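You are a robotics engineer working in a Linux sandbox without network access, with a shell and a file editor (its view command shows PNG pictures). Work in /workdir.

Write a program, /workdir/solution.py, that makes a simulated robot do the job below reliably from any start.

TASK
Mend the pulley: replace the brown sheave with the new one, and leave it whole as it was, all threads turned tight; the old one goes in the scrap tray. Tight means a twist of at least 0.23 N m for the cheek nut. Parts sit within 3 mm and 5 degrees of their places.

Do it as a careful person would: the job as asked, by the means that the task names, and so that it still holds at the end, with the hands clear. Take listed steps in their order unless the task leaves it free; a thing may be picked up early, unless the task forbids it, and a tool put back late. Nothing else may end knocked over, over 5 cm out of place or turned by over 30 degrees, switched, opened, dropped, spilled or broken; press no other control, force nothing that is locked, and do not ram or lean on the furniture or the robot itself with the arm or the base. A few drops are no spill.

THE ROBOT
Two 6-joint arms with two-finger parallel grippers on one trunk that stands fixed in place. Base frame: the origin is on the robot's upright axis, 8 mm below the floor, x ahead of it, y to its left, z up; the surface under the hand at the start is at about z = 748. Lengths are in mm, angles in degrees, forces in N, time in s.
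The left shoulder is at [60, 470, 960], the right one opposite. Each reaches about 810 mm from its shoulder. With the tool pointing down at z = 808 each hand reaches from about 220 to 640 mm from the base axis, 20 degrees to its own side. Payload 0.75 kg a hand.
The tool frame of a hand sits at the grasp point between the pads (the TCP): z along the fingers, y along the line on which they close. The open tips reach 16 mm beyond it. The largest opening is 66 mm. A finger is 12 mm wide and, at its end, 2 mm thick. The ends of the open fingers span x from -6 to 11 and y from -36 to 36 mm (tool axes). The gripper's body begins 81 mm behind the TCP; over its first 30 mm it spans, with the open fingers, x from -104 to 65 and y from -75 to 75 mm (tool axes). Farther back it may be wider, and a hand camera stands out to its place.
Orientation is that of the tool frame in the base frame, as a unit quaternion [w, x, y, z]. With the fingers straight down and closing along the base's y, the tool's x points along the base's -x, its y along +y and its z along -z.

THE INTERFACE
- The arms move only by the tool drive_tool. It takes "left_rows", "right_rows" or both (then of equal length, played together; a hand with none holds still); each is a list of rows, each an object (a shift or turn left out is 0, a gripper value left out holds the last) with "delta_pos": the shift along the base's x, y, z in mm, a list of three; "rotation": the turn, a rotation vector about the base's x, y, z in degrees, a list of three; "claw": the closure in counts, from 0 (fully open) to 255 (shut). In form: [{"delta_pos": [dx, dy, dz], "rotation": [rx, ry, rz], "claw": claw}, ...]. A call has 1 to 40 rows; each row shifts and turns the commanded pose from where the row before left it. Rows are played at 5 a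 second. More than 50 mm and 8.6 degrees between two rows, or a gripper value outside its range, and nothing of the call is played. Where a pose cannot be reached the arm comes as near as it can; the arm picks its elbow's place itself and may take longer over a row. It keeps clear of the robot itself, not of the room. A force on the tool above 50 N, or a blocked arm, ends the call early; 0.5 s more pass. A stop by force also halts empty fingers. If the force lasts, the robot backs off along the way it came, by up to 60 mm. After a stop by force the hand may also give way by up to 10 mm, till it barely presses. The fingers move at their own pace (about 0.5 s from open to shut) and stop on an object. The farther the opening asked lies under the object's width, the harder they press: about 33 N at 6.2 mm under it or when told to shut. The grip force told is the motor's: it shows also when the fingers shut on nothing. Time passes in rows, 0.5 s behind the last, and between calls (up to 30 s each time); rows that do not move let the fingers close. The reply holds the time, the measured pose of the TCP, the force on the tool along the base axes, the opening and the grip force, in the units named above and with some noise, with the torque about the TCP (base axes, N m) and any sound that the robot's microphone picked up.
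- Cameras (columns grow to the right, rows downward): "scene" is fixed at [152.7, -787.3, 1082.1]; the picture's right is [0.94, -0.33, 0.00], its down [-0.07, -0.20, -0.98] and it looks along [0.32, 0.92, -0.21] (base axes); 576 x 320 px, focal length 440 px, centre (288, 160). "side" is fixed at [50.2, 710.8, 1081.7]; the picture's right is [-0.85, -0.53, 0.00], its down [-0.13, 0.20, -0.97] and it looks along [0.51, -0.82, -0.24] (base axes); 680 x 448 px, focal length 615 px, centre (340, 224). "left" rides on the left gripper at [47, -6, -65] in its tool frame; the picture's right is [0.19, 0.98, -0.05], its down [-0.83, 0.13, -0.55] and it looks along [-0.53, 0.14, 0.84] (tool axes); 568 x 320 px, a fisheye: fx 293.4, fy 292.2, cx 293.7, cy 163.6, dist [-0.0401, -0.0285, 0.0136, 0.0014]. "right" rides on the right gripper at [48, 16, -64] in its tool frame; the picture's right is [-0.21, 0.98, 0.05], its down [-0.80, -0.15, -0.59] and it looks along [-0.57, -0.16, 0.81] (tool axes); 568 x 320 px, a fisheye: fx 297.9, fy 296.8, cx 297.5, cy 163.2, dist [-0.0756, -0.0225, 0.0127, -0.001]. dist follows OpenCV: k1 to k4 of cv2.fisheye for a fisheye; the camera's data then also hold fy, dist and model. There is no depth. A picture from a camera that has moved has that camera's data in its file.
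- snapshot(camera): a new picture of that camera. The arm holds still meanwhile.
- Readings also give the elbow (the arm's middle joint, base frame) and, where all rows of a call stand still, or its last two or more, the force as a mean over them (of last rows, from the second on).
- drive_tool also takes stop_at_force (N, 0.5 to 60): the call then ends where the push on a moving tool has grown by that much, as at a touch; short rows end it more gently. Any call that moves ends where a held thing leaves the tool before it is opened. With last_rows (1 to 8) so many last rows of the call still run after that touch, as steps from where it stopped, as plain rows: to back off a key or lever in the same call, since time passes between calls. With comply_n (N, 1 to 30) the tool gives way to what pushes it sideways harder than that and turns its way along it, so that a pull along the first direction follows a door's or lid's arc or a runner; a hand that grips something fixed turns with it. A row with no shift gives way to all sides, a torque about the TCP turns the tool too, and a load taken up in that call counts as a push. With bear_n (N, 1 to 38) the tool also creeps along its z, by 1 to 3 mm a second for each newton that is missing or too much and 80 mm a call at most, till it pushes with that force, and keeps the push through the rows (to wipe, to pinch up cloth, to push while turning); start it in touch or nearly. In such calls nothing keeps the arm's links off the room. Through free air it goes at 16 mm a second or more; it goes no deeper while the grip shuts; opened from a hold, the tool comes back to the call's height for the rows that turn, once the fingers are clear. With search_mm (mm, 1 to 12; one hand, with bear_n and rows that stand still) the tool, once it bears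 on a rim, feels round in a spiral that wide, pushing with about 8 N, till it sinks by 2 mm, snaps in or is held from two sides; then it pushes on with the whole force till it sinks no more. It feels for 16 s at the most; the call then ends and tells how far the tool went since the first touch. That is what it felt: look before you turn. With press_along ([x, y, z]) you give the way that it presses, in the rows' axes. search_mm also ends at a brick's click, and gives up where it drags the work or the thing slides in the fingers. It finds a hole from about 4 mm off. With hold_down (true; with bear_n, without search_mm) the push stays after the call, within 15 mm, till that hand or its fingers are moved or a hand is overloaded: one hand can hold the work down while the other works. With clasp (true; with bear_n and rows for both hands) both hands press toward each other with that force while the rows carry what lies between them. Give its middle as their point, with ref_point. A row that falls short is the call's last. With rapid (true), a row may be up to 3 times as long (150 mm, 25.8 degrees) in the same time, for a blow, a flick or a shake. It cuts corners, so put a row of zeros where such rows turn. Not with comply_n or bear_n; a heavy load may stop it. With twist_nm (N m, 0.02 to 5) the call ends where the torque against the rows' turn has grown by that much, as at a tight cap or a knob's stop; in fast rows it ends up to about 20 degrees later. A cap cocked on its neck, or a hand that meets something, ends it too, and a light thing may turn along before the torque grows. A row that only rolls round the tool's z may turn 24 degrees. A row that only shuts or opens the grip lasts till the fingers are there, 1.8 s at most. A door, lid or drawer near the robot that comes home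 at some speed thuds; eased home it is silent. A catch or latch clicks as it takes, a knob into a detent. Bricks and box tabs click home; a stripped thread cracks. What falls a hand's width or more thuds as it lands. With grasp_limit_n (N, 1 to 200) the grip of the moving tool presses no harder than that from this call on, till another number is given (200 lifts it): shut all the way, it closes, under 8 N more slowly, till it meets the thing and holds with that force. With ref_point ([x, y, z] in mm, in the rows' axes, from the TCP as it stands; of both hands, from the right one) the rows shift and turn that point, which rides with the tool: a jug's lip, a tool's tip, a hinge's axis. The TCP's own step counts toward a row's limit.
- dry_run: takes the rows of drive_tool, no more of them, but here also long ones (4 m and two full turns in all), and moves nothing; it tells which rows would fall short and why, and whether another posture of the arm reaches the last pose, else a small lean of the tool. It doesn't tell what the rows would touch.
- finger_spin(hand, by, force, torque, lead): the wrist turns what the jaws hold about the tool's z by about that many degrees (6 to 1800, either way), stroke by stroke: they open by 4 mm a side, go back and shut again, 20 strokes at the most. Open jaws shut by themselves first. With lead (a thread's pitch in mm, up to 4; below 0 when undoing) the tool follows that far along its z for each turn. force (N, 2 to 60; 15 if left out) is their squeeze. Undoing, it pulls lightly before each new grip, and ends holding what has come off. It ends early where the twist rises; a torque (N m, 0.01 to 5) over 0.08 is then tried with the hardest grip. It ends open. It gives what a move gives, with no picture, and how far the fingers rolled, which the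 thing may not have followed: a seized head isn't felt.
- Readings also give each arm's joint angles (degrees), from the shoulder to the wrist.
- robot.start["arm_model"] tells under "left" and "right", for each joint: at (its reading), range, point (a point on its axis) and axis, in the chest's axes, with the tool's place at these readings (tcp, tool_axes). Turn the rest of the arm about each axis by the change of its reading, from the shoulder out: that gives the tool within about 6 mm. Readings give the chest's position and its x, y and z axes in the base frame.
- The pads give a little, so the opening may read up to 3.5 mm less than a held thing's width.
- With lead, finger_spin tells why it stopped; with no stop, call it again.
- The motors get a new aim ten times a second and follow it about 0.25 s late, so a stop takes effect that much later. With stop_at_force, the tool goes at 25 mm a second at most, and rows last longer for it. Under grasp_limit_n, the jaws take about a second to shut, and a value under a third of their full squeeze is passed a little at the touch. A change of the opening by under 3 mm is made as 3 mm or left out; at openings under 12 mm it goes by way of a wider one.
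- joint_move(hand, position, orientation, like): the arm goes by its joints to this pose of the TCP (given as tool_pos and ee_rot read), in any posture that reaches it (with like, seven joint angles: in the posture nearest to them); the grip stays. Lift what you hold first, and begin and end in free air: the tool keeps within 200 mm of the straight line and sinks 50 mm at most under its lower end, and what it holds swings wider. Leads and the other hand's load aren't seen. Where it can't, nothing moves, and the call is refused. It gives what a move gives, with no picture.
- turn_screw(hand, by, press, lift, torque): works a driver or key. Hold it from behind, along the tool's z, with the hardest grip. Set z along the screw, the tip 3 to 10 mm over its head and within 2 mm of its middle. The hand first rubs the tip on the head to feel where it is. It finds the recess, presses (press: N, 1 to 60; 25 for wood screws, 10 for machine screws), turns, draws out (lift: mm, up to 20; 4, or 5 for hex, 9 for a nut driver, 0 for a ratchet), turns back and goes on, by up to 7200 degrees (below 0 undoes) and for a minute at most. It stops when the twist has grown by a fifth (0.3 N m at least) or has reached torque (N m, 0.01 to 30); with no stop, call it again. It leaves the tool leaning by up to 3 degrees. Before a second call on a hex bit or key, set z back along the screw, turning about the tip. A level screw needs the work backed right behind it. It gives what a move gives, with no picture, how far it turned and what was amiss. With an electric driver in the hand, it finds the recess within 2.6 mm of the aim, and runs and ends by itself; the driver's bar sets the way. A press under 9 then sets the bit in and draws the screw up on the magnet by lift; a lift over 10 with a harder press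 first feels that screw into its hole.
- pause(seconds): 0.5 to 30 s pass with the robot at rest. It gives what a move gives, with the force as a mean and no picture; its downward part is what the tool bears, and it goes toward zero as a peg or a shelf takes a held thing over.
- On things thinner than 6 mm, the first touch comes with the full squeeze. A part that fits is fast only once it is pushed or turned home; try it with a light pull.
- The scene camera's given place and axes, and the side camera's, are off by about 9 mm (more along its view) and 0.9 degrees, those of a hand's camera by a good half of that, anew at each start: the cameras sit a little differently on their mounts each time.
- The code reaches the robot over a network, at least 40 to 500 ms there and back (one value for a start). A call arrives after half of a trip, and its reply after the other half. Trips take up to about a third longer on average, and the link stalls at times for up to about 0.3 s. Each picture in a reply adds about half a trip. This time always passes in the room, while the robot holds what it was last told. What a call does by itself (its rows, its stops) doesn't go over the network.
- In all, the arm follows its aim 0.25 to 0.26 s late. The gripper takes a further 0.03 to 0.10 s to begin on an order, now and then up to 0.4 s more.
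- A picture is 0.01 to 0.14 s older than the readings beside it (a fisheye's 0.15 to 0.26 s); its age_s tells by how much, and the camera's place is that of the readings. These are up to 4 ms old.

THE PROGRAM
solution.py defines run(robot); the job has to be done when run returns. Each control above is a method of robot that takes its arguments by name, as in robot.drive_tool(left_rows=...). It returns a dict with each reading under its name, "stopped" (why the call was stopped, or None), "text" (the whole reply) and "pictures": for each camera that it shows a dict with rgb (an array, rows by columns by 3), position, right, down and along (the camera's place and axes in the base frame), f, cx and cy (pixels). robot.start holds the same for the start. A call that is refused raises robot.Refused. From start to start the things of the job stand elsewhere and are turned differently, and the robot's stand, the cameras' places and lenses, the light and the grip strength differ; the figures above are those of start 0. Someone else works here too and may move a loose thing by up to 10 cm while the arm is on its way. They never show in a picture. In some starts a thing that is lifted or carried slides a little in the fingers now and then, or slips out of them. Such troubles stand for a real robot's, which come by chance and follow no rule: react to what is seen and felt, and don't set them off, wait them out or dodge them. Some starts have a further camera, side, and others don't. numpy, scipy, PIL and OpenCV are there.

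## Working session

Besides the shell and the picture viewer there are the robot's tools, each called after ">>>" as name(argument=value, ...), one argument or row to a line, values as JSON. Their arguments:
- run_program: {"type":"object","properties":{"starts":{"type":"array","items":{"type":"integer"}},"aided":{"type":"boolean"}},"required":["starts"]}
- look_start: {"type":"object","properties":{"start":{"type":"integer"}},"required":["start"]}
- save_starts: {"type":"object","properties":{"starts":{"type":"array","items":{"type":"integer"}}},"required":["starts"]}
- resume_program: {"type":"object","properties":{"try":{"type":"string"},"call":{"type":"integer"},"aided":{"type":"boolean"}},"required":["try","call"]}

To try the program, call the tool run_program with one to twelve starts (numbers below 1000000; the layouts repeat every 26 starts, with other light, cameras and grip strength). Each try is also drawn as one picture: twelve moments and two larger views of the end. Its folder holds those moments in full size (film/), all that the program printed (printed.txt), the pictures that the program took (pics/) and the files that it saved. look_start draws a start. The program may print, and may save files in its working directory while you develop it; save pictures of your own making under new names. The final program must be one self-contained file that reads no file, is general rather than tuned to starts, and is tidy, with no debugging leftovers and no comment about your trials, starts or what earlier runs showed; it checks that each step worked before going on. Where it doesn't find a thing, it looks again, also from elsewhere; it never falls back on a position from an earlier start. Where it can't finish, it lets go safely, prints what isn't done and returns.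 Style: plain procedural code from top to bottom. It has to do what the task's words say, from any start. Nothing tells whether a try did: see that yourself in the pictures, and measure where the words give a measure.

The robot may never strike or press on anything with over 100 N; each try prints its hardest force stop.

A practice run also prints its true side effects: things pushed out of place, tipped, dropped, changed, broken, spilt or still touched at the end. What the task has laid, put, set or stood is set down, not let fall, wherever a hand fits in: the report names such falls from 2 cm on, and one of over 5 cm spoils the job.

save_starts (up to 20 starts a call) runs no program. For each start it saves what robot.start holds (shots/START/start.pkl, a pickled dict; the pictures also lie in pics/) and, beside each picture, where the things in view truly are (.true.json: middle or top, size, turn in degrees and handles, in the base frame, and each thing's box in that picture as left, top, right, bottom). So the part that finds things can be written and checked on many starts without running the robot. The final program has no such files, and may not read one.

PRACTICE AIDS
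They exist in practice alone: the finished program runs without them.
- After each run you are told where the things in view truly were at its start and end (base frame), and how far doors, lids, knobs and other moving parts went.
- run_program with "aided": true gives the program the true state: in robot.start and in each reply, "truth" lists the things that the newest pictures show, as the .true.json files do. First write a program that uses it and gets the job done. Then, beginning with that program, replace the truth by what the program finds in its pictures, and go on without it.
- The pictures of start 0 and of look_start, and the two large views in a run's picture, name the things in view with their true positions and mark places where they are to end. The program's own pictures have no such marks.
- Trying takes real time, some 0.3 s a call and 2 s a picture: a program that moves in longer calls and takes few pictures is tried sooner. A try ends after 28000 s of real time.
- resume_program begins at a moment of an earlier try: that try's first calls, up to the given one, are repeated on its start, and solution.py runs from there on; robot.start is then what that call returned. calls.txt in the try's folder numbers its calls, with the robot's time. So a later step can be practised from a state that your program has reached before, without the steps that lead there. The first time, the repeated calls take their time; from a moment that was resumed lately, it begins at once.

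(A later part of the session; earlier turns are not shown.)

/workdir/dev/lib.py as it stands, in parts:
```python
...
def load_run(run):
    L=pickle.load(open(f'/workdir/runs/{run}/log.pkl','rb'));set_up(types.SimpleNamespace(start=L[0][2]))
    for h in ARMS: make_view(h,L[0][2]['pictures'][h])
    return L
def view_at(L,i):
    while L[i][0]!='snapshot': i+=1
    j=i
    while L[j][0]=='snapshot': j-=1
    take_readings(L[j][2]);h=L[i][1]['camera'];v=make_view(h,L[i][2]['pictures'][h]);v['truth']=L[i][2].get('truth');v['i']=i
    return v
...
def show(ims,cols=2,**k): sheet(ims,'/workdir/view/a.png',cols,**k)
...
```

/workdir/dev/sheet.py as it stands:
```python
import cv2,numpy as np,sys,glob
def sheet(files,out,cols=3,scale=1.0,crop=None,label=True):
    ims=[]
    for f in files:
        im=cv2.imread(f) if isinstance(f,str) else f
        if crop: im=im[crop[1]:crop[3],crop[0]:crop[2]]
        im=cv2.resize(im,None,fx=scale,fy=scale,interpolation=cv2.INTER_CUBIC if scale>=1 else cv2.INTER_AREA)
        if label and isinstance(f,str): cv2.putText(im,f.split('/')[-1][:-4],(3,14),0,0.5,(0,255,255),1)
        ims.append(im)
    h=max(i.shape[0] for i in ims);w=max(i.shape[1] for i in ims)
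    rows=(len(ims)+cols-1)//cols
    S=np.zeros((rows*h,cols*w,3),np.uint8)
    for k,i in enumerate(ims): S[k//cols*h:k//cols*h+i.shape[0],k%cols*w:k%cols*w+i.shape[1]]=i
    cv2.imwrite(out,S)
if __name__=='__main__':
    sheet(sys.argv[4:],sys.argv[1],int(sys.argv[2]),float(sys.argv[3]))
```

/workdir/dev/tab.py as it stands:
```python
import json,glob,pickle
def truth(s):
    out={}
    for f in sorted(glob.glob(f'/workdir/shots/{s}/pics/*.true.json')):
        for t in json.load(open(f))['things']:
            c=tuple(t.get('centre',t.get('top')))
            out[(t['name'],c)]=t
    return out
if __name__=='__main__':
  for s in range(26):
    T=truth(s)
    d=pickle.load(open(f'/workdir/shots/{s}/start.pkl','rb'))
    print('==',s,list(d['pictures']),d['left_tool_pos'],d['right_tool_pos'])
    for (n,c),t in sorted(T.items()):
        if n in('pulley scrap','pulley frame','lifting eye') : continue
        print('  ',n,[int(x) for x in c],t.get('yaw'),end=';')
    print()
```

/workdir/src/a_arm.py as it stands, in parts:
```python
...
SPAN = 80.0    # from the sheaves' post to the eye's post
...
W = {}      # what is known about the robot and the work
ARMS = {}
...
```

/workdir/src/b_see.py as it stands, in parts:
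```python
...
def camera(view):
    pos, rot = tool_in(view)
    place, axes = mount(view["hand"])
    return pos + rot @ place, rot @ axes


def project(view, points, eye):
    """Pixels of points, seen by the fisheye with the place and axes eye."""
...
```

```bash
cd /workdir && cat src/b_see.py src/c_cal.py
```

```text
# ---------------------------------------------------------------- the hand cameras

def make_view(hand, picture):
    """A hand camera's picture together with the joint readings at which it was taken."""
    arm = ARMS[hand]
    axes = Rotation.from_matrix(np.array([picture[k] for k in ("right", "down", "along")]).T).as_matrix()
    if "bracket" not in arm:
        pos, rot, _ = forward(hand, arm["q"])
        arm["bracket"] = rot.T @ (picture["position"] - pos), rot.T @ axes
    rot = axes @ arm["bracket"][1].T
    q = inverse(hand, picture["position"] - rot @ arm["bracket"][0], rot, arm["q"])
    image = cv2.GaussianBlur(np.asarray(picture["rgb"], np.float32), (0, 0), 0.7)
    view = dict(picture, hand=hand, q=q, image=image, opening=arm["opening"])
    mask_fingers(view)
    return view


def look(hand):
    return make_view(hand, W["robot"].snapshot(camera=hand)["pictures"][hand])


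def mount(hand):
    """Calibrated place and axes of the camera in the tool frame."""
    arm = ARMS[hand]
    return arm["bracket"][0] + arm["skew"][:3], turn(arm["skew"][3:]) @ arm["bracket"][1]


def tool_in(view):
    return forward(view["hand"], view["q"] + ARMS[view["hand"]]["zero"])[:2]


def camera(view):
    pos, rot = tool_in(view)
    place, axes = mount(view["hand"])
    return pos + rot @ place, rot @ axes


def project(view, points, eye):
    """Pixels of points, seen by the fisheye with the place and axes eye."""
    x, y, z = np.moveaxis((points - eye[0]) @ eye[1], -1, 0)
    radius = np.hypot(x, y) + 1e-9
    angle = np.minimum(np.arctan2(radius, z), 1.4)
    scale = angle * np.polyval([*view["dist"][::-1], 1], angle ** 2) / radius
    return np.stack([view["cx"] + view["f"] * scale * x, view["cy"] + view["fy"] * scale * y], -1)


def sample(image, pixels):
    flat = np.asarray(pixels, np.float32).reshape(-1, pixels.shape[-2], 2)
    values = cv2.remap(image, flat, None, cv2.INTER_LINEAR, borderMode=cv2.BORDER_REPLICATE)
    return values.reshape(pixels.shape[:-1] + image.shape[2:])


def cover(view, pixels):
    """Mark the hull of these pixels as hidden."""
    hull = cv2.convexHull(np.round(pixels).astype(np.int32))
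    cv2.fillConvexPoly(view["open"], hull, 0)
    cv2.polylines(view["open"], [hull], True, 0, 6)


def behind(view, *solids):
    """A copy of a view without what these solids, each given by its corners, hide."""
    view = dict(view, open=view["open"].copy())
    eye = camera(view)
    for corners in solids:
        corners = corners[unit(corners - eye[0]) @ eye[1][:, 2] > 0.3]
        if len(corners):
            cover(view, project(view, corners, eye))
    return view


def mask_fingers(view):
    rows, columns = np.indices(view["image"].shape[:2])
    view["open"] = (np.hypot(columns - view["cx"], rows - view["cy"]) < 0.93 * view["f"]).astype(np.float32)
    cv2.rectangle(view["open"], (0, 0), view["open"].shape[::-1], 0, 6)
    for side in (-1, 1):
        slices = np.array([[[x, side * (view["opening"] / 2 + y), z] for x in xs for y in ys]
                           for z, xs, ys in FINGER])
        for a, b in zip(slices, slices[1:]):
            cover(view, project(view, np.linspace(a, b, 5).reshape(-1, 3), mount(view["hand"])))


# ---------------------------------------------------------------- outlines and their fit

def polygon(corners, z, step=2.5, drop=0.0):
    """Edge points of an anticlockwise polygon: place, tangent, outward normal, depth of the wall."""
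    edges = []
    for a, b in zip(corners, np.roll(corners, -1, 0)):
        count = max(round(length(b - a) / step), 1)
        dx, dy = unit(b - a)
        edges += [[*(a + (b - a) * (k + 0.5) / count), z, dx, dy, 0, dy, -dx, 0, drop] for k in range(count)]
    return np.array(edges)


def ring(radius, count, first=0.0):
    return radius * np.array([heading(first + 360 * k / count) for k in range(count)])


def drum(top, radius, height):
    return top + np.vstack([ring(radius, 16), ring(radius, 16) - height * UP])


def circle(radius, z, count, x=0.0):
    return polygon(ring(radius / np.cos(np.pi / count), count)[:, :2] + [x, 0], z, step=100)


def cheek_outline(z):
    corners = np.vstack([ring(33, 20), ring(18, 20) + [SPAN, 0, 0]])[:, :2].astype(np.float32)
    return polygon(cv2.convexHull(corners)[:, 0].astype(float), z, 3, 1.5)


def finger_outline(opening):
    edges = []
    for side in (-1, 1):
        for a, b, count, out in FINGER_EDGES:
            a, b = (np.array([a, b]) + [0, opening / 2, 0]) * [1, side, 1]
            edges += [[*p, *unit(b - a), *out, 0] for p in np.linspace(a, b, count + 2)[1:-1]]
    return np.array(edges)


def tint_of(colours, tint):
    return np.log(colours + 16) @ np.float32(tint)


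def edge_lines(view, eye, outline, pos, rot):
    """Pixels of an outline, with the directions along it and outward across it."""
    points = outline[:, :3] + 0.1 * np.array([0 * outline[:, :3], outline[:, 3:6], outline[:, 6:9]])
    pixels, ahead, out = project(view, pos + points @ rot.T, eye)
    along = unit(ahead - pixels)
    across = along[:, ::-1] * [-1, 1]
    return pixels, along, across * np.sign(np.sum(across * (out - pixels), 1))[:, None]


def find_edges(view, eye, outline, pos, rot, reach, tint=None):
    """Look across each edge point of an outline for the picture's edge, up to reach pixels away."""
    facing = np.sum(outline[:, 6:9] * unit((eye[0] - pos) @ rot - outline[:, :3]), 1)
    own = outline[:, :3] - np.outer(outline[:, 9] * (facing > 0), UP)
    pixels, along, across = edge_lines(view, eye, np.c_[own, outline[:, 3:]], pos, rot)
    steps = np.arange(-reach - 3, reach + 3.1, 0.25)
    grid = pixels[:, None] + across[:, None] * steps[:, None]
    profile = sum(sample(view["image"], grid + k * along[:, None]) for k in (-1, 0, 1)) / 3
    slope = 4 * gaussian_filter1d(profile, 2, axis=1, order=1)[:, 11:-11]
    if tint is None:
        strength = length(slope) / np.sqrt(3)
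    else:
        shade = tint_of(profile, tint)
        strength = -(slope @ np.float32(tint)) * (shade[:, :-22] - shade[:, 22:] > 0.1)
    left, middle, right = strength[:, :-2], strength[:, 1:-1], strength[:, 2:]
    steps = steps[12:-12]
    peaks = (middle > left) & (middle >= right) & (middle > 1.5) & (left > 0) & (right > 0)
    best = np.argmax(peaks * np.sqrt(abs(middle)) * np.exp(-(steps / reach) ** 2 / 2), 1)
    pick = np.arange(len(best)), best
    offset = steps[best] + (left[pick] - right[pick]) / (left + right - 2 * middle - 1e-6)[pick] / 8
    seen = sample(view["open"], pixels) > 0.5
    good = peaks[pick] & seen
    return {"own": own[good], "pixels": (pixels + across * offset[:, None])[good], "across": across[good],
            "noise": np.where((facing > 0.05) & (outline[:, 9] > 0), 1.2, 0.4)[good], "seen": int(seen.sum())}


def edge_misses(view, eye, edges, pos, rot):
    pixels = project(view, pos + edges["own"] @ rot.T, eye)
    return np.sum((pixels - edges["pixels"]) * edges["across"], 1) / edges["noise"]


def solve(misses, start, slack, width, rounds=3):
    """Robust least squares for parameters that lie within about slack of zero."""
    x, slack = np.array(start, float), np.asarray(slack, float)
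    for _ in range(rounds):
        now = misses(x)
        jac = np.array([(misses(x + 1e-3 * e) - now) / 1e-3 for e in np.eye(len(x))])
        weighted = jac / (1 + (now / width) ** 2) ** 2 / 4
        x -= np.linalg.solve(weighted @ jac.T + np.diag(slack ** -2), weighted @ now + x / slack ** 2)
    return x


def fit(views, outline, pos, rot, slack, tint=None, reach=8):
    """Fit an outline to the views; slack tells how freely it shifts and turns in its own axes.

    Returns its pose, the share of its points in view, the share of those that lie on an edge, and a score.
    """
    eyes = [camera(view) for view in views]
    x = np.zeros(6)

    def pose(x):
        return pos + rot @ x[:3], rot @ turn(x[3:])

    def misses(x):
        place, axes = pose(x)
        return np.concatenate([edge_misses(*each, place, axes) for each in zip(views, eyes, found)])

    for width in np.geomspace(reach, 2, 6):
        found = [find_edges(v, eye, outline, *pose(x), round(width), tint) for v, eye in zip(views, eyes)]
        x = solve(misses, x, slack, 1.5 * width)
    seen = sum(edges["seen"] for edges in found)
    match = np.sum(abs(misses(x)) < 2) / (seen + 3)
    seen /= len(outline) * len(views)
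    return {"pos": pose(x)[0], "rot": pose(x)[1], "match": match, "seen": seen, "score": match * seen ** 0.5}


def plan_view(view, centre, radius, cell):
    """The picture as seen from above on the level plane through centre: places, colours, visibility."""
    steps = np.arange(-radius, radius + cell / 2, cell)
    places = centre + np.stack(np.meshgrid(steps, steps, [0]), -1)[:, :, 0]
    eye = camera(view)
    pixels = project(view, places, eye)
    return places, sample(view["image"], pixels), sample(view["open"], pixels) * (unit(eye[0] - places)[..., 2] > 0.5)


def candidates(views, outline, centre, radius, yaws, tint=None, count=5):
    """The level poses near centre, and at its height, where an outline matches the views best."""
    extent = length(outline[:, :2]).max()
    cell = float(np.clip(extent / 25, 0.6, 2.0))
    half = int(extent / cell) + 2
    field, seen = 0, 0
    for view in views:
        places, colours, visible = plan_view(view, centre, radius + extent, cell)
        shade = np.log(colours + 16) if tint is None else tint_of(colours, tint)
        shade = cv2.GaussianBlur(shade, (0, 0), 0.8)
        slope = np.gradient(shade, axis=1) + 1j * np.gradient(shade, axis=0)
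        if tint is None:
            slope = np.sum(slope ** 2, -1)
        field = field + visible * slope / (abs(slope) + (0.003 if tint is None else 0.05))
        seen = seen + visible
    scores = []
    for yaw in yaws:
        points, normals = outline[:, :3] @ turn([0, 0, -yaw]), outline[:, 6:9] @ turn([0, 0, -yaw])
        normals = normals[:, 0] + 1j * normals[:, 1]
        kernel = np.zeros((2 * half + 1, 2 * half + 1), np.complex64)
        cells = np.round(points[:, 1::-1] / cell).astype(int) + half
        np.add.at(kernel, tuple(cells.T), normals ** 2 if tint is None else -normals)
        real, imaginary, weight = (cv2.filter2D(np.float32(a), -1, np.float32(k), borderType=cv2.BORDER_CONSTANT)
                                   for a, k in ((field.real, kernel.real), (field.imag, kernel.imag), (seen, abs(kernel))))
        scores.append((real + imaginary) / (weight + 0.3 * len(outline)))
    best, which = np.max(scores, 0), np.argmax(scores, 0)
    best[length(places - centre) > radius] = -1
    found = []
    for _ in range(count):
        spot = np.unravel_index(best.argmax(), best.shape)
        if best[spot] > 0.1:
            found.append((places[spot], turn([0, 0, yaws[which[spot]]])))
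        best[length(places - places[spot]) < extent / 5] = -1
    return found


def search(view, outline, centres, radius, yaws, slack, tint=None, count=3):
    """Fitted poses of an outline round each of these centres, the best first."""
    found = [fit([view], outline, pos, rot, slack, tint)
             for centre in centres for pos, rot in candidates([view], outline, centre, radius, yaws, tint, count)]
    return sorted(found, key=lambda guess: -guess["score"])


def mean_tint(view, points, tint):
    pixels = project(view, points, camera(view))
    seen = sample(view["open"], pixels) > 0.5
    return np.median(tint_of(sample(view["image"], pixels)[seen], tint)) if seen.any() else 0.0


# An outline has its origin in the part's top face; the pulley's is that of its upper cheek, on the sheaves' post.
CHEEK = cheek_outline(0)
LOWER_CHEEK = cheek_outline(-53)
RIB = polygon(np.array([[57.6, -8], [57.6, 8], [22.4, 8], [22.4, -8]]), 11, 2.5)
POSTS = np.vstack([circle(radius, z, count, x) for x in (0, SPAN) for radius, z, count in ((4.2, 12, 10), (8, -4, 14))])
HEXAGON = polygon(ring(9.8, 6)[:, :2], 0, 1.6)
TRAY = polygon(np.array([[60.0, -50], [60, 50], [-60, 50], [-60, -50]]), 0, 4, 30)
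# Feet are circles (x, radius) that cover a part. The fingertips go deeper by depth than the grip point,
# at any yaw that is a multiple of the period.
KINDS = {
    "nut": {"outline": np.vstack([HEXAGON, circle(5.15, 0, 14)]), "yaws": range(0, 60, 10), "feet": [(0, 10)],
            "height": 8, "grip": (0, 0, -4), "depth": 3.0, "width": 17, "open": 28, "period": 60},
    "cheek": {"outline": np.vstack([CHEEK, RIB, circle(5.5, 0, 14), circle(5.5, 0, 14, SPAN)]),
              "yaws": range(0, 360, 5), "feet": [(0, 33), (40, 26), (80, 18)],
              "height": 4, "grip": (40, 0, 5.5), "depth": 4.3, "width": 16, "open": 32, "period": 180},
    "sheave": {"outline": np.vstack([circle(28, -2.3, 56), circle(11, 0, 20)]), "yaws": [0], "feet": [(0, 28)],
               "height": 20, "grip": (0, 0, -10), "depth": 8.5, "width": 56, "open": 66, "period": 15},
    "divider": {"outline": np.vstack([circle(28, -2.5, 56), circle(9, 0, 18)]), "yaws": [0], "feet": [(0, 28)],
                "height": 8, "grip": (0, 0, -4), "depth": 3.2, "width": 56, "open": 66, "period": 15},
    "eye": {"outline": circle(23, -29, 40, 44), "grip": (44, 0, -29), "depth": 7.0, "open": 66, "period": 180}}
# The jig, posts, studs and lifting eye as blocks: middle of the top, half sizes, corner radius, height.
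FRAME = [((49.5, 0, -58), (107.5, 60), 0, 24), ((0, 0, -4), (0, 0), 8, 49), ((0, 0, 12), (0, 0), 5, 16),
         ((SPAN, 0, -4), (0, 0), 13, 49), ((SPAN, 0, 12), (0, 0), 5, 16), ((SPAN + 44, 0, -24), (0, 0), 23, 10)]
TRAY_WALLS = [((x, y, 0), (60 - abs(x), 50 - abs(y)), 0, 30) for x, y in ((58, 0), (-58, 0), (0, 48), (0, -48))]
LEVELS = (0, 9, 24)  # bench, parts boards and jig
# ---------------------------------------------------------------- calibration

def place_camera(views):
    """Find roughly where the camera sits on its bracket from the outline of the fingers."""
    hand = views[0]["hand"]
    steps = np.arange(-11, 11.1)
    place, axes = ARMS[hand]["bracket"]
    shifts = np.stack(np.meshgrid(steps, steps, 2 * steps), -1).reshape(-1, 1, 3) @ axes.T
    score = 0
    for view in views:
        outline = finger_outline(view["opening"])
        shade = np.log(cv2.GaussianBlur(view["image"], (0, 0), 1.0) + 16)
        across = 4 * edge_lines(view, (place, axes), outline, np.zeros(3), np.eye(3))[2]
        pixels = project(view, outline[:, :3], (place + shifts, axes))
        step = sample(shade, pixels + across) - sample(shade, pixels - across)
        score = score + (np.minimum(length(step), 0.4) + np.clip(step[..., 0] - step[..., 2], -0.2, 0.2)).sum(1)
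    ARMS[hand]["skew"] = np.r_[shifts[score.argmax(), 0], 0, 0, 0]


def adjust(views, guesses):
    """Fit the arms' zero errors, their cameras' seats and the pulley's pose to views of the whole pulley."""
    whole = [dict(view, open=np.ones_like(view["open"])) for view in views]
    origin = np.median([guess["pos"] for guess in guesses], 0)
    yaw = bearing(sum(guess["rot"][:, 0] for guess in guesses))
    cheeks = [find_edges(v, camera(v), CHEEK, g["pos"], g["rot"], 2, YELLOW) for v, g in zip(views, guesses)]
    x = np.concatenate([np.r_[arm["zero"], arm["skew"]] for arm in ARMS.values()] + [np.zeros(4)])
    slack = ([0.5, 0.3, 0.4] + [2] * 3 + [5] * 3 + [0.4] * 3) * 2 + [50] * 4

    def pose(x):
        for arm, own in zip(ARMS.values(), x[:24].reshape(2, 2, 6)):
            arm["zero"], arm["skew"] = own
        return origin + x[24:27], turn([0, 0, yaw + x[27]])

    def misses(x):
        pos, rot = pose(x)
        return np.concatenate(
            [edge_misses(v, camera(v), e, pos, rot) for v, e in zip(views + views, cheeks)]
            + [edge_misses(v, mount(v["hand"]), e, np.zeros(3), np.eye(3)) for v, e in zip(views, fingers)])

    for reach, widths in ((7, (150, 50, 20, 8)), (5, (8, 5)), (3, (4, 3)), (2, (2.5,))):
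        fingers = [find_edges(v, mount(v["hand"]), finger_outline(v["opening"]), np.zeros(3), np.eye(3), reach)
                   for v in whole]
        for width in widths:
            x = solve(misses, x, slack, width)
        pos, rot = pose(x)
        for view in views:
            mask_fingers(view)
        solids = pos + CHEEK[:, :3] @ rot.T, drum(pos, 28, 53), drum(pos + SPAN * rot[:, 0], 14, 53)
        cheeks = [find_edges(v, camera(v), CHEEK, pos, rot, reach // 2 + 1, BRIGHT) for v in views]
        cheeks += [find_edges(behind(v, *solids), camera(v), LOWER_CHEEK, pos, rot, reach // 2 + 1, YELLOW) for v in views]
    return pos, rot


def viewpoint(hand, target, distance, swing=0.0, tilt=(0.0, 0.0)):
    """A tool pose that shows the target above the fingers, leaning outward as far as the reach demands."""
    out = outward(hand, target)
    for lean in range(0, 50, 2):
        rot = turn(tilt[1] * heading(out) - (lean + tilt[0]) * heading(out + 90)) @ grip_axes(out + swing)
        pos, sight = target - 8 * rot[:, 0], rot @ [-0.36, 0, 1]
        pos = pos - sight * max(distance, (W["clear"] - pos[2]) / max(-sight[2], 0.4))
        if stretch(hand, pos, rot) < REACH:
            break
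    return pos, rot


def peer(hand, target, distance, swing=0.0, tilt=(0.0, 0.0), opening=None):
    """Take a picture of a place from about that distance."""
    travel(hand, *viewpoint(hand, target, distance, swing, tilt), W["clear"], opening)
    return look(hand)


def withdraw(hand):
    """Take a hand up and out to its own side."""
    pos = ARMS[hand]["point"][1] + [270, 0, 50]
    pos[1] = 0.7 * pos[1] + (W["pulley"][0][1] - 40 if "pulley" in W else 0)
    if length(tool(hand)[0] - pos) > 30:
        travel(hand, pos, grip_axes(outward(hand, pos)), W["clear"] + 20)


def take_turn(hand):
    withdraw(other_hand(hand))


def cheek_in(view, centre, radius, yaws, rises):
    """The pose of the upper cheek in one view, or None."""
    found = search(view, CHEEK, centre + np.outer(rises, UP), radius, yaws, [20, 20, 15, 3, 3, 10], BRIGHT)
    return next((guess for guess in found if guess["score"] > 0.6 and guess["rot"][2, 2] > np.cos(11 * RAD)), None)


def view_pulley(hand, guess):
    """Look at the pulley from several sides; returns the views that show it, each with its pose."""
    take_turn(hand)
    views, seen = [], []
    for k, (distance, swing, tilt, opening) in enumerate(CALIBRATION_VIEWS):
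        views.append(peer(hand, guess["pos"] + 32 * guess["rot"][:, 0], distance, swing, tilt, opening))
        found = cheek_in(views[-1], guess["pos"], 60, bearing(guess["rot"][:, 0]) + np.arange(-8, 9, 4), (-12, 0, 12))
        if found:
            seen.append((views[-1], found))
            guess = dict(found, pos=np.median([g["pos"] for _, g in seen], 0))
            W["clear"] = guess["pos"][2] + 70
        note('view', hand, k, found and (found["score"], found["pos"].round()))  #dev
        if len(seen) < (k + 1) // 2:
            return []
    place_camera(views)
    shift = ARMS[hand]["skew"][:3]
    return [(view, fit([view], CHEEK, g["pos"] + tool_in(view)[1] @ shift, g["rot"], [9] * 3 + [2] * 3, BRIGHT, 4))
            for view, g in seen]


def calibrate():
    """Find the pulley, then calibrate both arms on it."""
    start = W["robot"].start
    views = [make_view(hand, start["pictures"][hand]) for hand in ARMS]
    middle = np.array([430, 0, BENCH + 82])
    for x, y in ((470, 70), (430, 170), (520, 110), (350, 60)):
        W["clear"] = middle[2] + 120
        for hand, side in (("left", 1), ("right", -1)):
            take_turn(hand)
            views.append(peer(hand, np.array([x, side * y, middle[2]]), 170, 25 * side, opening=66))
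        found = [cheek_in(view, middle, 300, np.arange(0, 360, 6), (-36, -24, -12, 0, 12, 24)) for view in views]
        for guess in sorted(filter(None, found), key=lambda guess: -guess["score"])[:2]:
            note('guess', guess["score"], guess["pos"])  #dev
            W["clear"] = middle[2] + 120
            near = nearest_hand(guess["pos"] + SPAN / 2 * guess["rot"][:, 0])
            first = view_pulley(near, guess)
            second = first and view_pulley(other_hand(near), max((g for _, g in first), key=lambda g: g["score"]))
            if second:
                views, guesses = map(list, zip(*first, *second))
                pos, rot = adjust(views, guesses)
                check = fit(views, CHEEK, pos, rot, [0.01] * 6, BRIGHT, 2)
                note('calibrated', len(views), check["match"], pos, bearing(rot[:, 0]), *[np.r_[a["zero"], a["skew"]].round(1) for a in ARMS.values()])  #dev
                if check["match"] > 0.6:
                    W.update(pulley=(pos, rot), table=pos[2] - 82, clear=pos[2] + 55, views=views)
                    return True
            for arm in ARMS.values():
                arm.update(zero=np.zeros(6), skew=np.zeros(6))
        views = []
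    return False
```

```bash
cd /workdir && cat src/d_parts.py && cat dev/build.py && cat dev/devlog.py && cat dev/v.sh
```

```text
# ---------------------------------------------------------------- finding the parts

def add_part(name, kind, x, z):
    """A part is on the "pulley", on the "bench", in the "tray", in the "hand" or "lost"."""
    W["parts"].append(dict(KINDS[kind], name=name, kind=kind, seat=np.array([x, 0.0, z]), where="pulley"))
    return W["parts"][-1]


def seat_of(part):
    pos, rot = W["pulley"]
    return pos + rot @ part["seat"], rot


def pose_of(part):
    return seat_of(part) if part["where"] == "pulley" else part["pose"]


def placed(blocks, pos, rot):
    return [(pos + rot @ top, rot, *sizes) for top, *sizes in blocks]


def blocks_of(part, pose):
    return placed([((x, 0, 0), (0, 0), radius, part["height"]) for x, radius in part["feet"]], *pose)


def obstacles(skip=None):
    blocks = placed(FRAME, *W["pulley"]) + (placed(TRAY_WALLS, *W["tray"]) if "tray" in W else [])
    for part in W["parts"]:
        if part is not skip and part["where"] not in ("hand", "lost"):
            blocks += blocks_of(part, pose_of(part))
    return blocks


def gap(block, points):
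    """How far points lie to the side of a block."""
    top, rot, half, radius, _ = block
    return length(np.maximum(abs((points - top)[..., :2] @ rot[:2, :2]) - half, 0)) - radius


def unhidden(view, height, skip=None, least=1):
    """A view without the round things, from the radius least on, that stand above a height."""
    return behind(view, *[drum(top, radius, min(depth, top[2] - height)) for top, _, _, radius, depth in obstacles(skip)
                          if radius >= least and top[2] > height + 3])


def see_pulley(view, radius):
    """Bring the pulley's pose up to date from a view; tells whether it was seen."""
    pos, rot = W["pulley"]
    closed = W["cheek"]["where"] == "pulley"
    outline, depth, tint = (CHEEK, 0, BRIGHT) if closed else (np.vstack([LOWER_CHEEK, POSTS]), 53, None)
    view = unhidden(view, pos[2] - depth, least=14)
    starts = [(pos - depth * UP, rot)]
    starts += candidates([view], CHEEK, starts[0][0], radius, bearing(rot[:, 0]) + np.arange(-32, 33, 4), tint)
    best = max((fit([view], outline, p + depth * UP, r, [8, 8, 0.3, 0.01, 0.01, 4], tint, 6) for p, r in starts),
               key=lambda guess: guess["score"])
    note('pulley', view["hand"], best["match"], best["seen"], best["pos"] - pos, turn_of(best["rot"] @ rot.T)[2])  #dev
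    if best["match"] < 0.55 or best["seen"] < 0.25:
        return False
    W["pulley"] = np.r_[best["pos"][:2], pos[2]], turn([0, 0, bearing(best["rot"][:, 0])])
    return True


def check_pulley(hand):
    """Look where the pulley is now; returns the view that shows it."""
    take_turn(hand)
    for distance, swing, radius in ((100, 0, 30), (190, 0, 130), (190, 70, 130), (190, -70, 130)):
        pos, rot = W["pulley"]
        target = pos + rot @ [32, 0, 0 if W["cheek"]["where"] == "pulley" else -35]
        swing += wrap(bearing(rot[:, 1]) - outward(hand, target), 180)
        view = peer(hand, target, distance, swing, opening=66)
        if see_pulley(view, radius):
            return view
    raise RuntimeError("the pulley is no longer to be seen in its jig")


def see_tray(view, centre, radius):
    """The best fit of the scrap tray in a view, or None."""
    centres = [np.r_[centre[:2], W["table"] + 39]]
    for guess in search(view, TRAY, centres, radius, range(0, 180, 6), [20, 20, 4, 0.01, 0.01, 10], RED, 4):
        inside, outside = (mean_tint(view, guess["pos"] + TRAY[:, :3] @ guess["rot"].T * k, RED) for k in (0.7, 1.4))
        if guess["score"] > 0.55 and inside > outside + 0.2:
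            return guess
    return None


def sightings(view, part, centre, radius, heights):
    """Likely poses of a loose part in a view, the best first."""
    view = unhidden(view, max(heights), part)
    tilt = 1 if part["kind"] == "nut" else 3
    found = search(view, part["outline"], [np.r_[centre[:2], z] for z in heights], radius, part["yaws"],
                   [10, 10, 4, tilt, tilt, 10])
    others = [pose_of(p)[0] for p in W["parts"] if p is not part and p["where"] in ("bench", "tray")]
    return [guess for guess in found if guess["match"] > 0.6 and guess["score"] > 0.45
            and all(length(guess["pos"] - other) > 15 for other in others)]


def resting_heights(part):
    return W["table"] + part["height"] + np.array(LEVELS)


def see_part(view, part, radius):
    """Bring a loose part's pose up to date from a view; tells whether it was seen."""
    pos = part["pose"][0]
    found = sightings(view, part, pos, radius, [pos[2]] if radius < 30 else resting_heights(part))
    note('part', part["name"], view["hand"], radius, *[(g["match"], g["seen"], (g["pos"] - pos).round(1), g["rot"][:2, 2].round(2)) for g in found[:1]])  #dev
    if not found:
        return False
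    guess = found[0]
    rise = min(resting_heights(part) - guess["pos"][2], key=abs)
    if abs(rise) < 3 and guess["rot"][2, 2] > np.cos(4 * RAD):
        guess = fit([view], part["outline"], guess["pos"] + rise * UP, turn([0, 0, bearing(guess["rot"][:, 0])]),
                    [5, 5, 0.3, 0.01, 0.01, 5], reach=5)
    part["pose"] = guess["pos"], guess["rot"]
    return True


def lookouts(near):
    """Places on the bench to look at, with the hand to do it, the nearest first."""
    grid = [np.array([x, y, W["table"]]) for x in (320, 440, 560) for y in range(-450, 451, 150)]
    places = [np.r_[near[:2], W["table"]]] * 2 + sorted(grid, key=lambda place: length(place - near))
    return [(nearest_hand(place), place, (-50, 50)[k % 2]) for k, place in enumerate(places)]


def hunt(part):
    """Look all over the bench for a part, beginning where it was last."""
    for hand, place, swing in lookouts(part["pose"][0]):
        take_turn(hand)
        view = peer(hand, place, 170, swing, opening=66)
        for guess in sightings(view, part, place, 170, resting_heights(part))[:2]:
            note('hunt', part["name"], guess["score"], guess["pos"])  #dev
            if range_of(hand, guess["pos"]) > RANGE + 60:
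                continue
            part["pose"] = guess["pos"], guess["rot"]
            middle = guess["pos"] + guess["rot"] @ part["grip"]
            if all(see_part(peer(hand, middle, 110, way, opening=66), part, 8) for way in (-40, 40)):
                part["where"] = "bench"
                return
    raise RuntimeError(f"the {part['name']} was not found")


def find_tray():
    """Look where the scrap tray is now, beginning where it was last."""
    for hand, place, swing in lookouts(W.get("tray", W["pulley"])[0]):
        take_turn(hand)
        guess = see_tray(peer(hand, place, 200, swing, opening=66), place, 200)
        note('tray', guess and (guess["score"], guess["pos"].round(), bearing(guess["rot"][:, 0])))  #dev
        if guess:
            W["tray"] = guess["pos"], guess["rot"]
            return
    raise RuntimeError("the scrap tray was not found")


def map_bench(views):
    """A map of how much clutter the views show at each place of the bench."""
    pos, rot = W["pulley"]
    pulley = np.vstack([drum(pos + 12 * UP, 33, 69), drum(pos + rot @ [SPAN, 0, 12], 18, 69)])
    edges, wood, weights = 0.003, 0, 0.01
    for view in views:
        view = behind(view, pulley, drum(pos + rot @ [SPAN + 44, 0, -22], 26, 14))
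        places, colours, visible = plan_view(view, np.r_[pos[:2], W["table"] + 5], 400, 2)
        weight = cv2.erode(np.float32(visible), np.ones((5, 5))) * (300 / length(camera(view)[0] - places)) ** 4
        shade = cv2.GaussianBlur(np.log(colours + 16), (0, 0), 1.0)
        edges = edges + weight * np.minimum(length(np.concatenate(np.gradient(shade, axis=(0, 1)), -1)), 0.3)
        wood = wood + weight * tint_of(colours, BROWN)
        weights = weights + weight
    wood = wood / weights
    W["places"] = places
    bare = wood > 0.45 * np.median(wood[weights > 0.1])
    W["clutter"] = np.float32(np.where(bare, np.maximum(edges / weights - 0.03, 0), 0.3))


def free_spot(part, hands):
    """A clear pose on the bench for a part, within reach of these hands and away from the spots kept for others."""
    pos, rot = seat_of(part)
    places = W["places"]
    blocks = obstacles(part) + placed([((0, 0, 0), (60, 50), 10, 30)], *W["tray"])
    blocks += [block for p in W["parts"] if p is not part and "spot" in p for block in blocks_of(p, p["spot"])]
    cost = length(places - pos) / 40 + np.maximum(places[..., 0] - pos[0] - 20, 0) / 8
    for hand in hands:
        far = range_of(hand, places + rot @ part["grip"])
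        cost += np.maximum(far - 500, 0) / 15 + np.maximum(far - RANGE + 25, 0) + np.maximum(320 - far, 0) / 3
    clutter = 0
    for x, radius in part["feet"]:
        centres = places + x * rot[:, 0]
        near = 0
        for margin, weight in ((0, 300), (8, 100), (24, 20)):
            disc = cv2.getStructuringElement(cv2.MORPH_ELLIPSE, (radius + margin + 1,) * 2)
            near = near + weight * sample(cv2.dilate(W["clutter"], disc), (centres - places[0, 0])[..., :2] / 2)
        room = np.min([gap(block, centres) for block in blocks], 0) - radius
        clutter = np.maximum(clutter, near + np.maximum(22 - room, 0) ** 2 / 5)
    spot = places[np.unravel_index(np.argmin(cost + clutter), cost.shape)]
    note('spot', part["name"], spot, (cost + clutter).min())  #dev
    return np.r_[spot[:2], W["table"] + part["height"]], rot


def eye_angle(views):
    """How far the lifting eye is turned from the pulley's long axis, or None if it isn't seen."""
    pos, rot = W["pulley"]
    views = [behind(view, pos + CHEEK[:, :3] @ rot.T, drum(pos + SPAN * rot[:, 0], 16, 40)) for view in views]
    best = max((fit(views, KINDS["eye"]["outline"], pos + SPAN * rot[:, 0], rot @ turn([0, 0, yaw]), [0.01] * 5 + [10], STEEL, 5)
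                for yaw in range(-60, 61, 6)), key=lambda guess: guess["score"])
    note('eye', best["match"], best["seen"], turn_of(best["rot"] @ rot.T)[2])  #dev
    return turn_of(best["rot"] @ rot.T)[2] if best["score"] > 0.35 else None


def survey(new):
    """Look over the bench for the new sheave, the scrap tray and free room."""
    pos, rot = W["pulley"]
    middle = np.r_[(pos + 32 * rot[:, 0])[:2], W["table"]]
    views = []
    for hand, side in (("left", 1), ("right", -1)):
        take_turn(hand)
        views += [peer(hand, middle + [x, side * y, 0], 220, side * swing, opening=66)
                  for x, y, swing in ((-120, 50, -50), (-70, 240, 10), (60, 280, 10))]
    close_views = W.pop("views")
    map_bench(close_views + views)
    W["eye"] = eye_angle(close_views[::2])
    trays = list(filter(None, (see_tray(view, middle, 400) for view in views)))
    if trays:
        best = max(trays, key=lambda guess: guess["score"])
        W["tray"] = best["pos"], best["rot"]
    else:
        find_tray()
    found = [guess for view in views for guess in sightings(view, new, middle, 400, resting_heights(new)[:2])
             if range_of(nearest_hand(guess["pos"]), guess["pos"]) < RANGE and guess["score"] > 0.7]
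    if found:
        best = max(found, key=lambda guess: guess["score"])
        new.update(pose=(best["pos"], best["rot"]), where="bench")
    else:
        new["pose"] = middle, rot
        hunt(new)
import sys,glob,re
src='\n\n'.join(open(f).read() for f in sorted(glob.glob('/workdir/src/*.py')))
mode=sys.argv[1]
if mode=='final':
    src=''.join(l for l in src.splitlines(True) if not l.rstrip().endswith('#dev'))
elif mode=='dev':
    src+=open('/workdir/dev/devlog.py').read()+'\n_run=run\ndef run(robot): _main(robot,_run)\n'
else:
    src+=open('/workdir/dev/devlog.py').read()+'\n'+open(mode).read()+'\ndef run(robot): _main(robot,body)\n'
open('/workdir/solution.py','w').write(src)
compile(src,'solution.py','exec')

# ================= development harness
import pickle as _pk, time as _time, traceback as _tb, types as _ty
np.set_printoptions(suppress=True, linewidth=220, precision=2)
_LOG = []; _OUT = []
def _f(x):
    if isinstance(x, (tuple, list)): return '(' + ' '.join(map(_f, x)) + ')'
    return ' '.join(str(np.round(x, 2) if isinstance(x, (float, np.floating, np.ndarray)) else x).split())
def note(*a):
    _OUT.append(f"[{len(_LOG)-1}] " + ' '.join(map(_f, a)))
_STATES = {}
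def mark(name):
    note('=====', name, W['reply']['clock']); tell('pulley frame', 'lifting eye')
    _STATES[len(_LOG) - 1] = _pk.dumps(({k: v for k, v in W.items() if k not in ('robot', 'reply')}, ARMS))
def truth(name, r=None):
    if r is None: r = [l[2] for l in _LOG if l[2].get('truth')][-1]
    return [t for t in r['truth'] if t['name'] == name]
def tell(*names):
    if not _LOG[0][2].get('truth'): return
    for n in names: note('   truth', n, [(t['centre'], t['yaw'], t['tilt']) for t in truth(n)])
def _wrap(robot):
    w = _ty.SimpleNamespace(start=robot.start, Refused=robot.Refused)
    _LOG.append(('start', {}, robot.start))
    def mk(n):
        def f(**kw):
            r = getattr(robot, n)(**kw); _LOG.append((n, kw, r))
            ex = {k: v for k, v in r.items() if not any(s in k for s in ('_tool_pos', '_ee_rot', '_wrist_force', '_torque', '_opening', '_grasp_force', '_joint angles', '_elbow', 'chest', 'clock', 'text', 'pictures', 'truth', 'joints allow', 'mean force', 'taken', 'stops so far', 'stopped in row')) and v is not None}
            if ex: note('  !!', n, str(ex)[:150])
            return r
        return f
    for n in ('drive_tool', 'snapshot', 'finger_spin', 'pause', 'joint_move', 'dry_run'): setattr(w, n, mk(n))
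    return w
def _main(robot, fn):
    t = _time.time()
    try: fn(_wrap(robot))
    except Exception:
        note('CRASH', _tb.format_exc()[-700:]); print('CRASH', _tb.format_exc()[-120:])
    finally:
        note('real time', _time.time() - t)
        _pk.dump(_LOG, open('log.pkl', 'wb')); _pk.dump(_STATES, open('states.pkl', 'wb')); open('out.txt', 'w').write('\n'.join(_OUT) + '\n')
#!/bin/bash
# v.sh RUN PATTERN [width]
grep -E "$2" /workdir/runs/$1/out.txt | sed -E 's/truth lifting eye \(\(\([^)]*\)/eye/; s/nut (by the|over the) //; s/stopped in (row [0-9]+) \((left|right) hand\): the torque grew by the amount asked; the commanded pose is now the measured one/TW \1/; s/truth //; s/\.0([ )])/\1/g' | cut -c1-${3:-130}
```

```bash
cd /workdir && cat dev/lib.py && dev/v.sh 013_start13 '=====|\] nut|tight|broke|eye|stroke|TW|!!' 150 | head -90
```

```text
# load src as a namespace for offline work
import glob,pickle,types,sys,json
sys.path.insert(0,'/workdir/dev')
exec(compile('\n\n'.join(open(f).read() for f in sorted(glob.glob('/workdir/src/*.py'))),'src','exec'))
from sheet import sheet
from tab import truth as truth0
np.set_printoptions(suppress=True,linewidth=220,precision=2)
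def note(*a): pass
def tell(*a): pass
def load_start(s):
    st=pickle.load(open(f'/workdir/shots/{s}/start.pkl','rb'));set_up(types.SimpleNamespace(start=st))
    return [make_view(h,st['pictures'][h]) for h in ARMS],{n:t for (n,c),t in truth0(s).items()}
def load_run(run):
    L=pickle.load(open(f'/workdir/runs/{run}/log.pkl','rb'));set_up(types.SimpleNamespace(start=L[0][2]))
    for h in ARMS: make_view(h,L[0][2]['pictures'][h])
    return L
def view_at(L,i):
    while L[i][0]!='snapshot': i+=1
    j=i
    while L[j][0]=='snapshot': j-=1
    take_readings(L[j][2]);h=L[i][1]['camera'];v=make_view(h,L[i][2]['pictures'][h]);v['truth']=L[i][2].get('truth');v['i']=i
    return v
def draw(v,items=(),sc=2,mask=False,text=None):
    im=v['rgb'][...,::-1].copy()
    if mask: im[...,2]=np.where(v['open']>.5,im[...,2],im[...,2]//2+100)
    im=cv2.resize(im,None,fx=sc,fy=sc,interpolation=cv2.INTER_CUBIC)
    for k,(o,pos,rot) in enumerate(items):
        for u in project(v,pos+o[:,:3]@rot.T,camera(v)): cv2.circle(im,tuple(((u+.5)*sc-.5).round().astype(int)),1,[(0,255,0),(255,0,255),(255,255,0),(0,0,255)][k%4],-1)
    if text is not None: cv2.putText(im,str(text),(3,14),0,.5,(0,255,255),1)
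    return im
def show(ims,cols=2,**k): sheet(ims,'/workdir/view/a.png',cols,**k)
def use_cal(s):
    C,pos,rot=pickle.load(open('/workdir/dev/cal.pkl','rb'))[s]
    for h in ARMS: ARMS[h]['zero'],ARMS[h]['skew']=C[h]
    return pos,rot
def rect(v,pos,rot,r,s,marks=()):
    g=np.arange(-r,r,1/s);P=np.stack(np.meshgrid(g,-g,[0]),-1)[:,:,0]
    im=np.ascontiguousarray(cv2.remap(v['rgb'],project(v,pos+P@rot.T,camera(v)).astype(np.float32),None,cv2.INTER_CUBIC)[...,::-1])
    for m in marks:
        for p in ring(m,12): cv2.circle(im,(int(round((p[0]+r)*s)),int(round((r-p[1])*s))),1,(0,255,0),-1)
    return im
[56] eye 0.39 0.43 0.3
[56] spot eye [ 415.74 -193.73 744.23] 4.86
[56] ===== undo 114.8
[56] eye -91 1))
[62] nut eye (0.77 3.01 46.47) (0.9 2.42 46.38)
[71] broke 0.1 16.2 120
[112] nut eye (0.87 9.54 44.17) (0.87 8.67 44.27)
[125] take eye right [-0. -0.3 -0.4] 16.5 lean 9 roll 4.9
[128] hold eye 0.92 0.66 [-0.4 -0. 0.07] [-0.04 -1.57 0.12] 16.5
[135] put eye bench 7.5 286.3
[136] ===== undo 287.7
[136] eye -93 1))
[143] nut sheaves (0.87 0.48 59.37) (0.92 0.37 59.05)
[150] broke -0.12 16.2 120
[199] nut sheaves (0.9 10.29 17.4) (0.92 9.3 16.21)
[223] ===== off upper cheek 458.0
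[223] eye -90 1))
[248] ===== off upper sheave 491.2
[248] eye -90 1))
[271] ===== off divider 523.3
[271] eye -90 1))
[295] ===== scrap 553.7
[295] eye -89 1))
[351] ===== on new sheave 627.2
[351] eye -89 1))
[396] ===== on divider 677.6
[396] eye -89 1))
[437] ===== on upper sheave 721.8
[437] eye -89 1))
[471] ===== on upper cheek 760.5
[471] eye -89 1))
[503] ===== on nut 801.5
[503] eye -90 1))
[539] nut sheaves (0.79 9.59 9.6) (0.92 9.86 9.98)
[581] stroke 2.13 None 0.01 16.8 [-1.5 2.2 -3.3]
[583] stroke 1.63 None 0.15 16.8 [-1.9 1.2 -2.7]
[585] stroke 1.13 None 0.2 16.8 [-2.7 0.4 -1.9]
[587] !! drive_tool {'stopped': 'TW row 12'}
[587] stroke 0.63 TW row 12 -0.18 17.6 [-0. 0.7 -2.3]
[594] nut sheaves (0.87 0.88 8.57) (0.92 0.42 8.49)
[608] tight None 0.02 17.9 -59.53
[612] !! drive_tool {'stopped': 'TW row 12'}
[612] tight TW row 12 -0.08 16.2 -20.08
[613] ===== on nut 1012.1
[613] eye -96 1))
[618] part eye right 20 (0.87 0.4 [-0.1 -0.8 1.5] [-0. -0.])
[620] part eye right 8 (0.94 1 [-0.6 0.3 -0.4] [-0. -0.])
[631] take eye right [-0.3 0. -1.5] 16.2 lean 9 roll 1.3
[634] hold eye 0.92 0.66 [ 0.69 0.11 -0.99] [-0.03 -1.11 -0.03] 16.2
[644] put eye pulley 0.9 1050.5
[651] nut eye (0.92 9.52 45.52) (0.77 8.08 47.91)
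[683] stroke 2.28 None -0.01 16.8 [ 0.8 -1.8 -0.4]
[685] stroke 1.78 None -0.04 16.8 [ 0.7 -1.5 -0.3]
[687] stroke 1.28 None -0.03 16.8 [ 0.6 -1.9 -0. ]
[689] stroke 0.78 None -0.05 16.8 [ 1. -1.7 -0.8]
[691] !! drive_tool {'stopped': 'TW row 10'}
[691] stroke 0.28 TW row 10 0.12 16.8 [0.3 1.6 0.4]
[698] nut eye (0.85 0.44 49.3) (0.79 -0.91 49.71)
[710] !! drive_tool {'stopped': 'TW row 16'}
[710] tight TW row 16 0.14 16.2 -24.96
[711] ===== end 1194.8
[711] eye -108 1))
[717] nut eye (0.92 0.82 26.25) (0.67 -0.79 26.08)
[724] nut sheaves (0.92 0.5 50.94) (0.92 0.47 50.98)
```

```bash
cd /workdir && cat dev/d6.py | head -30 && cat > dev/f1.py <<'E'
exec(open('/workdir/dev/lib.py').read())
run='013_start13'
L=load_run(run); S=pickle.load(open(f'/workdir/runs/{run}/states.pkl','rb'))
w,a=pickle.loads(S[56]); W.update(w); ARMS.update(a)
pos,rot=W['pulley']
ims=[]
idx=[i for i in range(50) if L[i][0]=='snapshot']
for i in idx[2:20:2]:
    v=view_at(L,i)
    c=project(v,(pos+rot@[SPAN+44,0,-29])[None],camera(v))[0]
    im=cv2.getRectSubPix(v['rgb'][...,::-1].copy(),(110,110),tuple(map(float,c)))
    ims.append(cv2.resize(im,None,fx=3,fy=3,interpolation=cv2.INTER_CUBIC))
show(ims,3)
print([t for t in L[0][2]['truth'] if t['name']=='lifting eye'])
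E
python3 dev/f1.py
```

```text
from lib import *
S12=(2,3,5,9,14,20,24,30,34,37,39,45)
def load_state(run):
    w,a=pickle.load(open(f'/workdir/runs/{run}/state.pkl','rb'));W.clear();W.update(w);ARMS.update(a)
    L=pickle.load(open(f'/workdir/runs/{run}/log.pkl','rb'))
    T={}
    for l in L:
        for t in l[2].get('truth') or []: T.setdefault(t['name'],t)
    return T
if __name__=='__main__':
    ims=[]
    for s in S12:
        T=load_state(f'012_start{s}');P,R=W['pulley']
        solids=P+CHEEK[:,:3]@R.T,drum(P,33,57),drum(P+SPAN*R[:,0],18,57)
        acc=0;wt=0
        for v in W['views']:
            pl,col,vis=plan_view(behind(v,np.vstack(solids)),np.array([430,P[1]-40,W['table']+4]),450,1.5)
            w=vis*(unit(camera(v)[0]-pl)[...,2])**12;acc=acc+col*w[...,None];wt=wt+w
        im=(acc/(wt[...,None]+1e-9))[:,150:450].transpose(1,0,2)[::-1,::-1,::-1].astype(np.uint8).copy()
        cv2.putText(im,str(s),(3,14),0,.5,(0,255,255),1);ims.append(im)
    show(ims,3)
[{'name': 'lifting eye', 'centre': [465.0, -79.0, 786.0], 'size': [83.0, 54.0, 48.0], 'yaw': -91.0, 'tilt': 1, 'foot_top_z': [761.0, 811.0]}]
```

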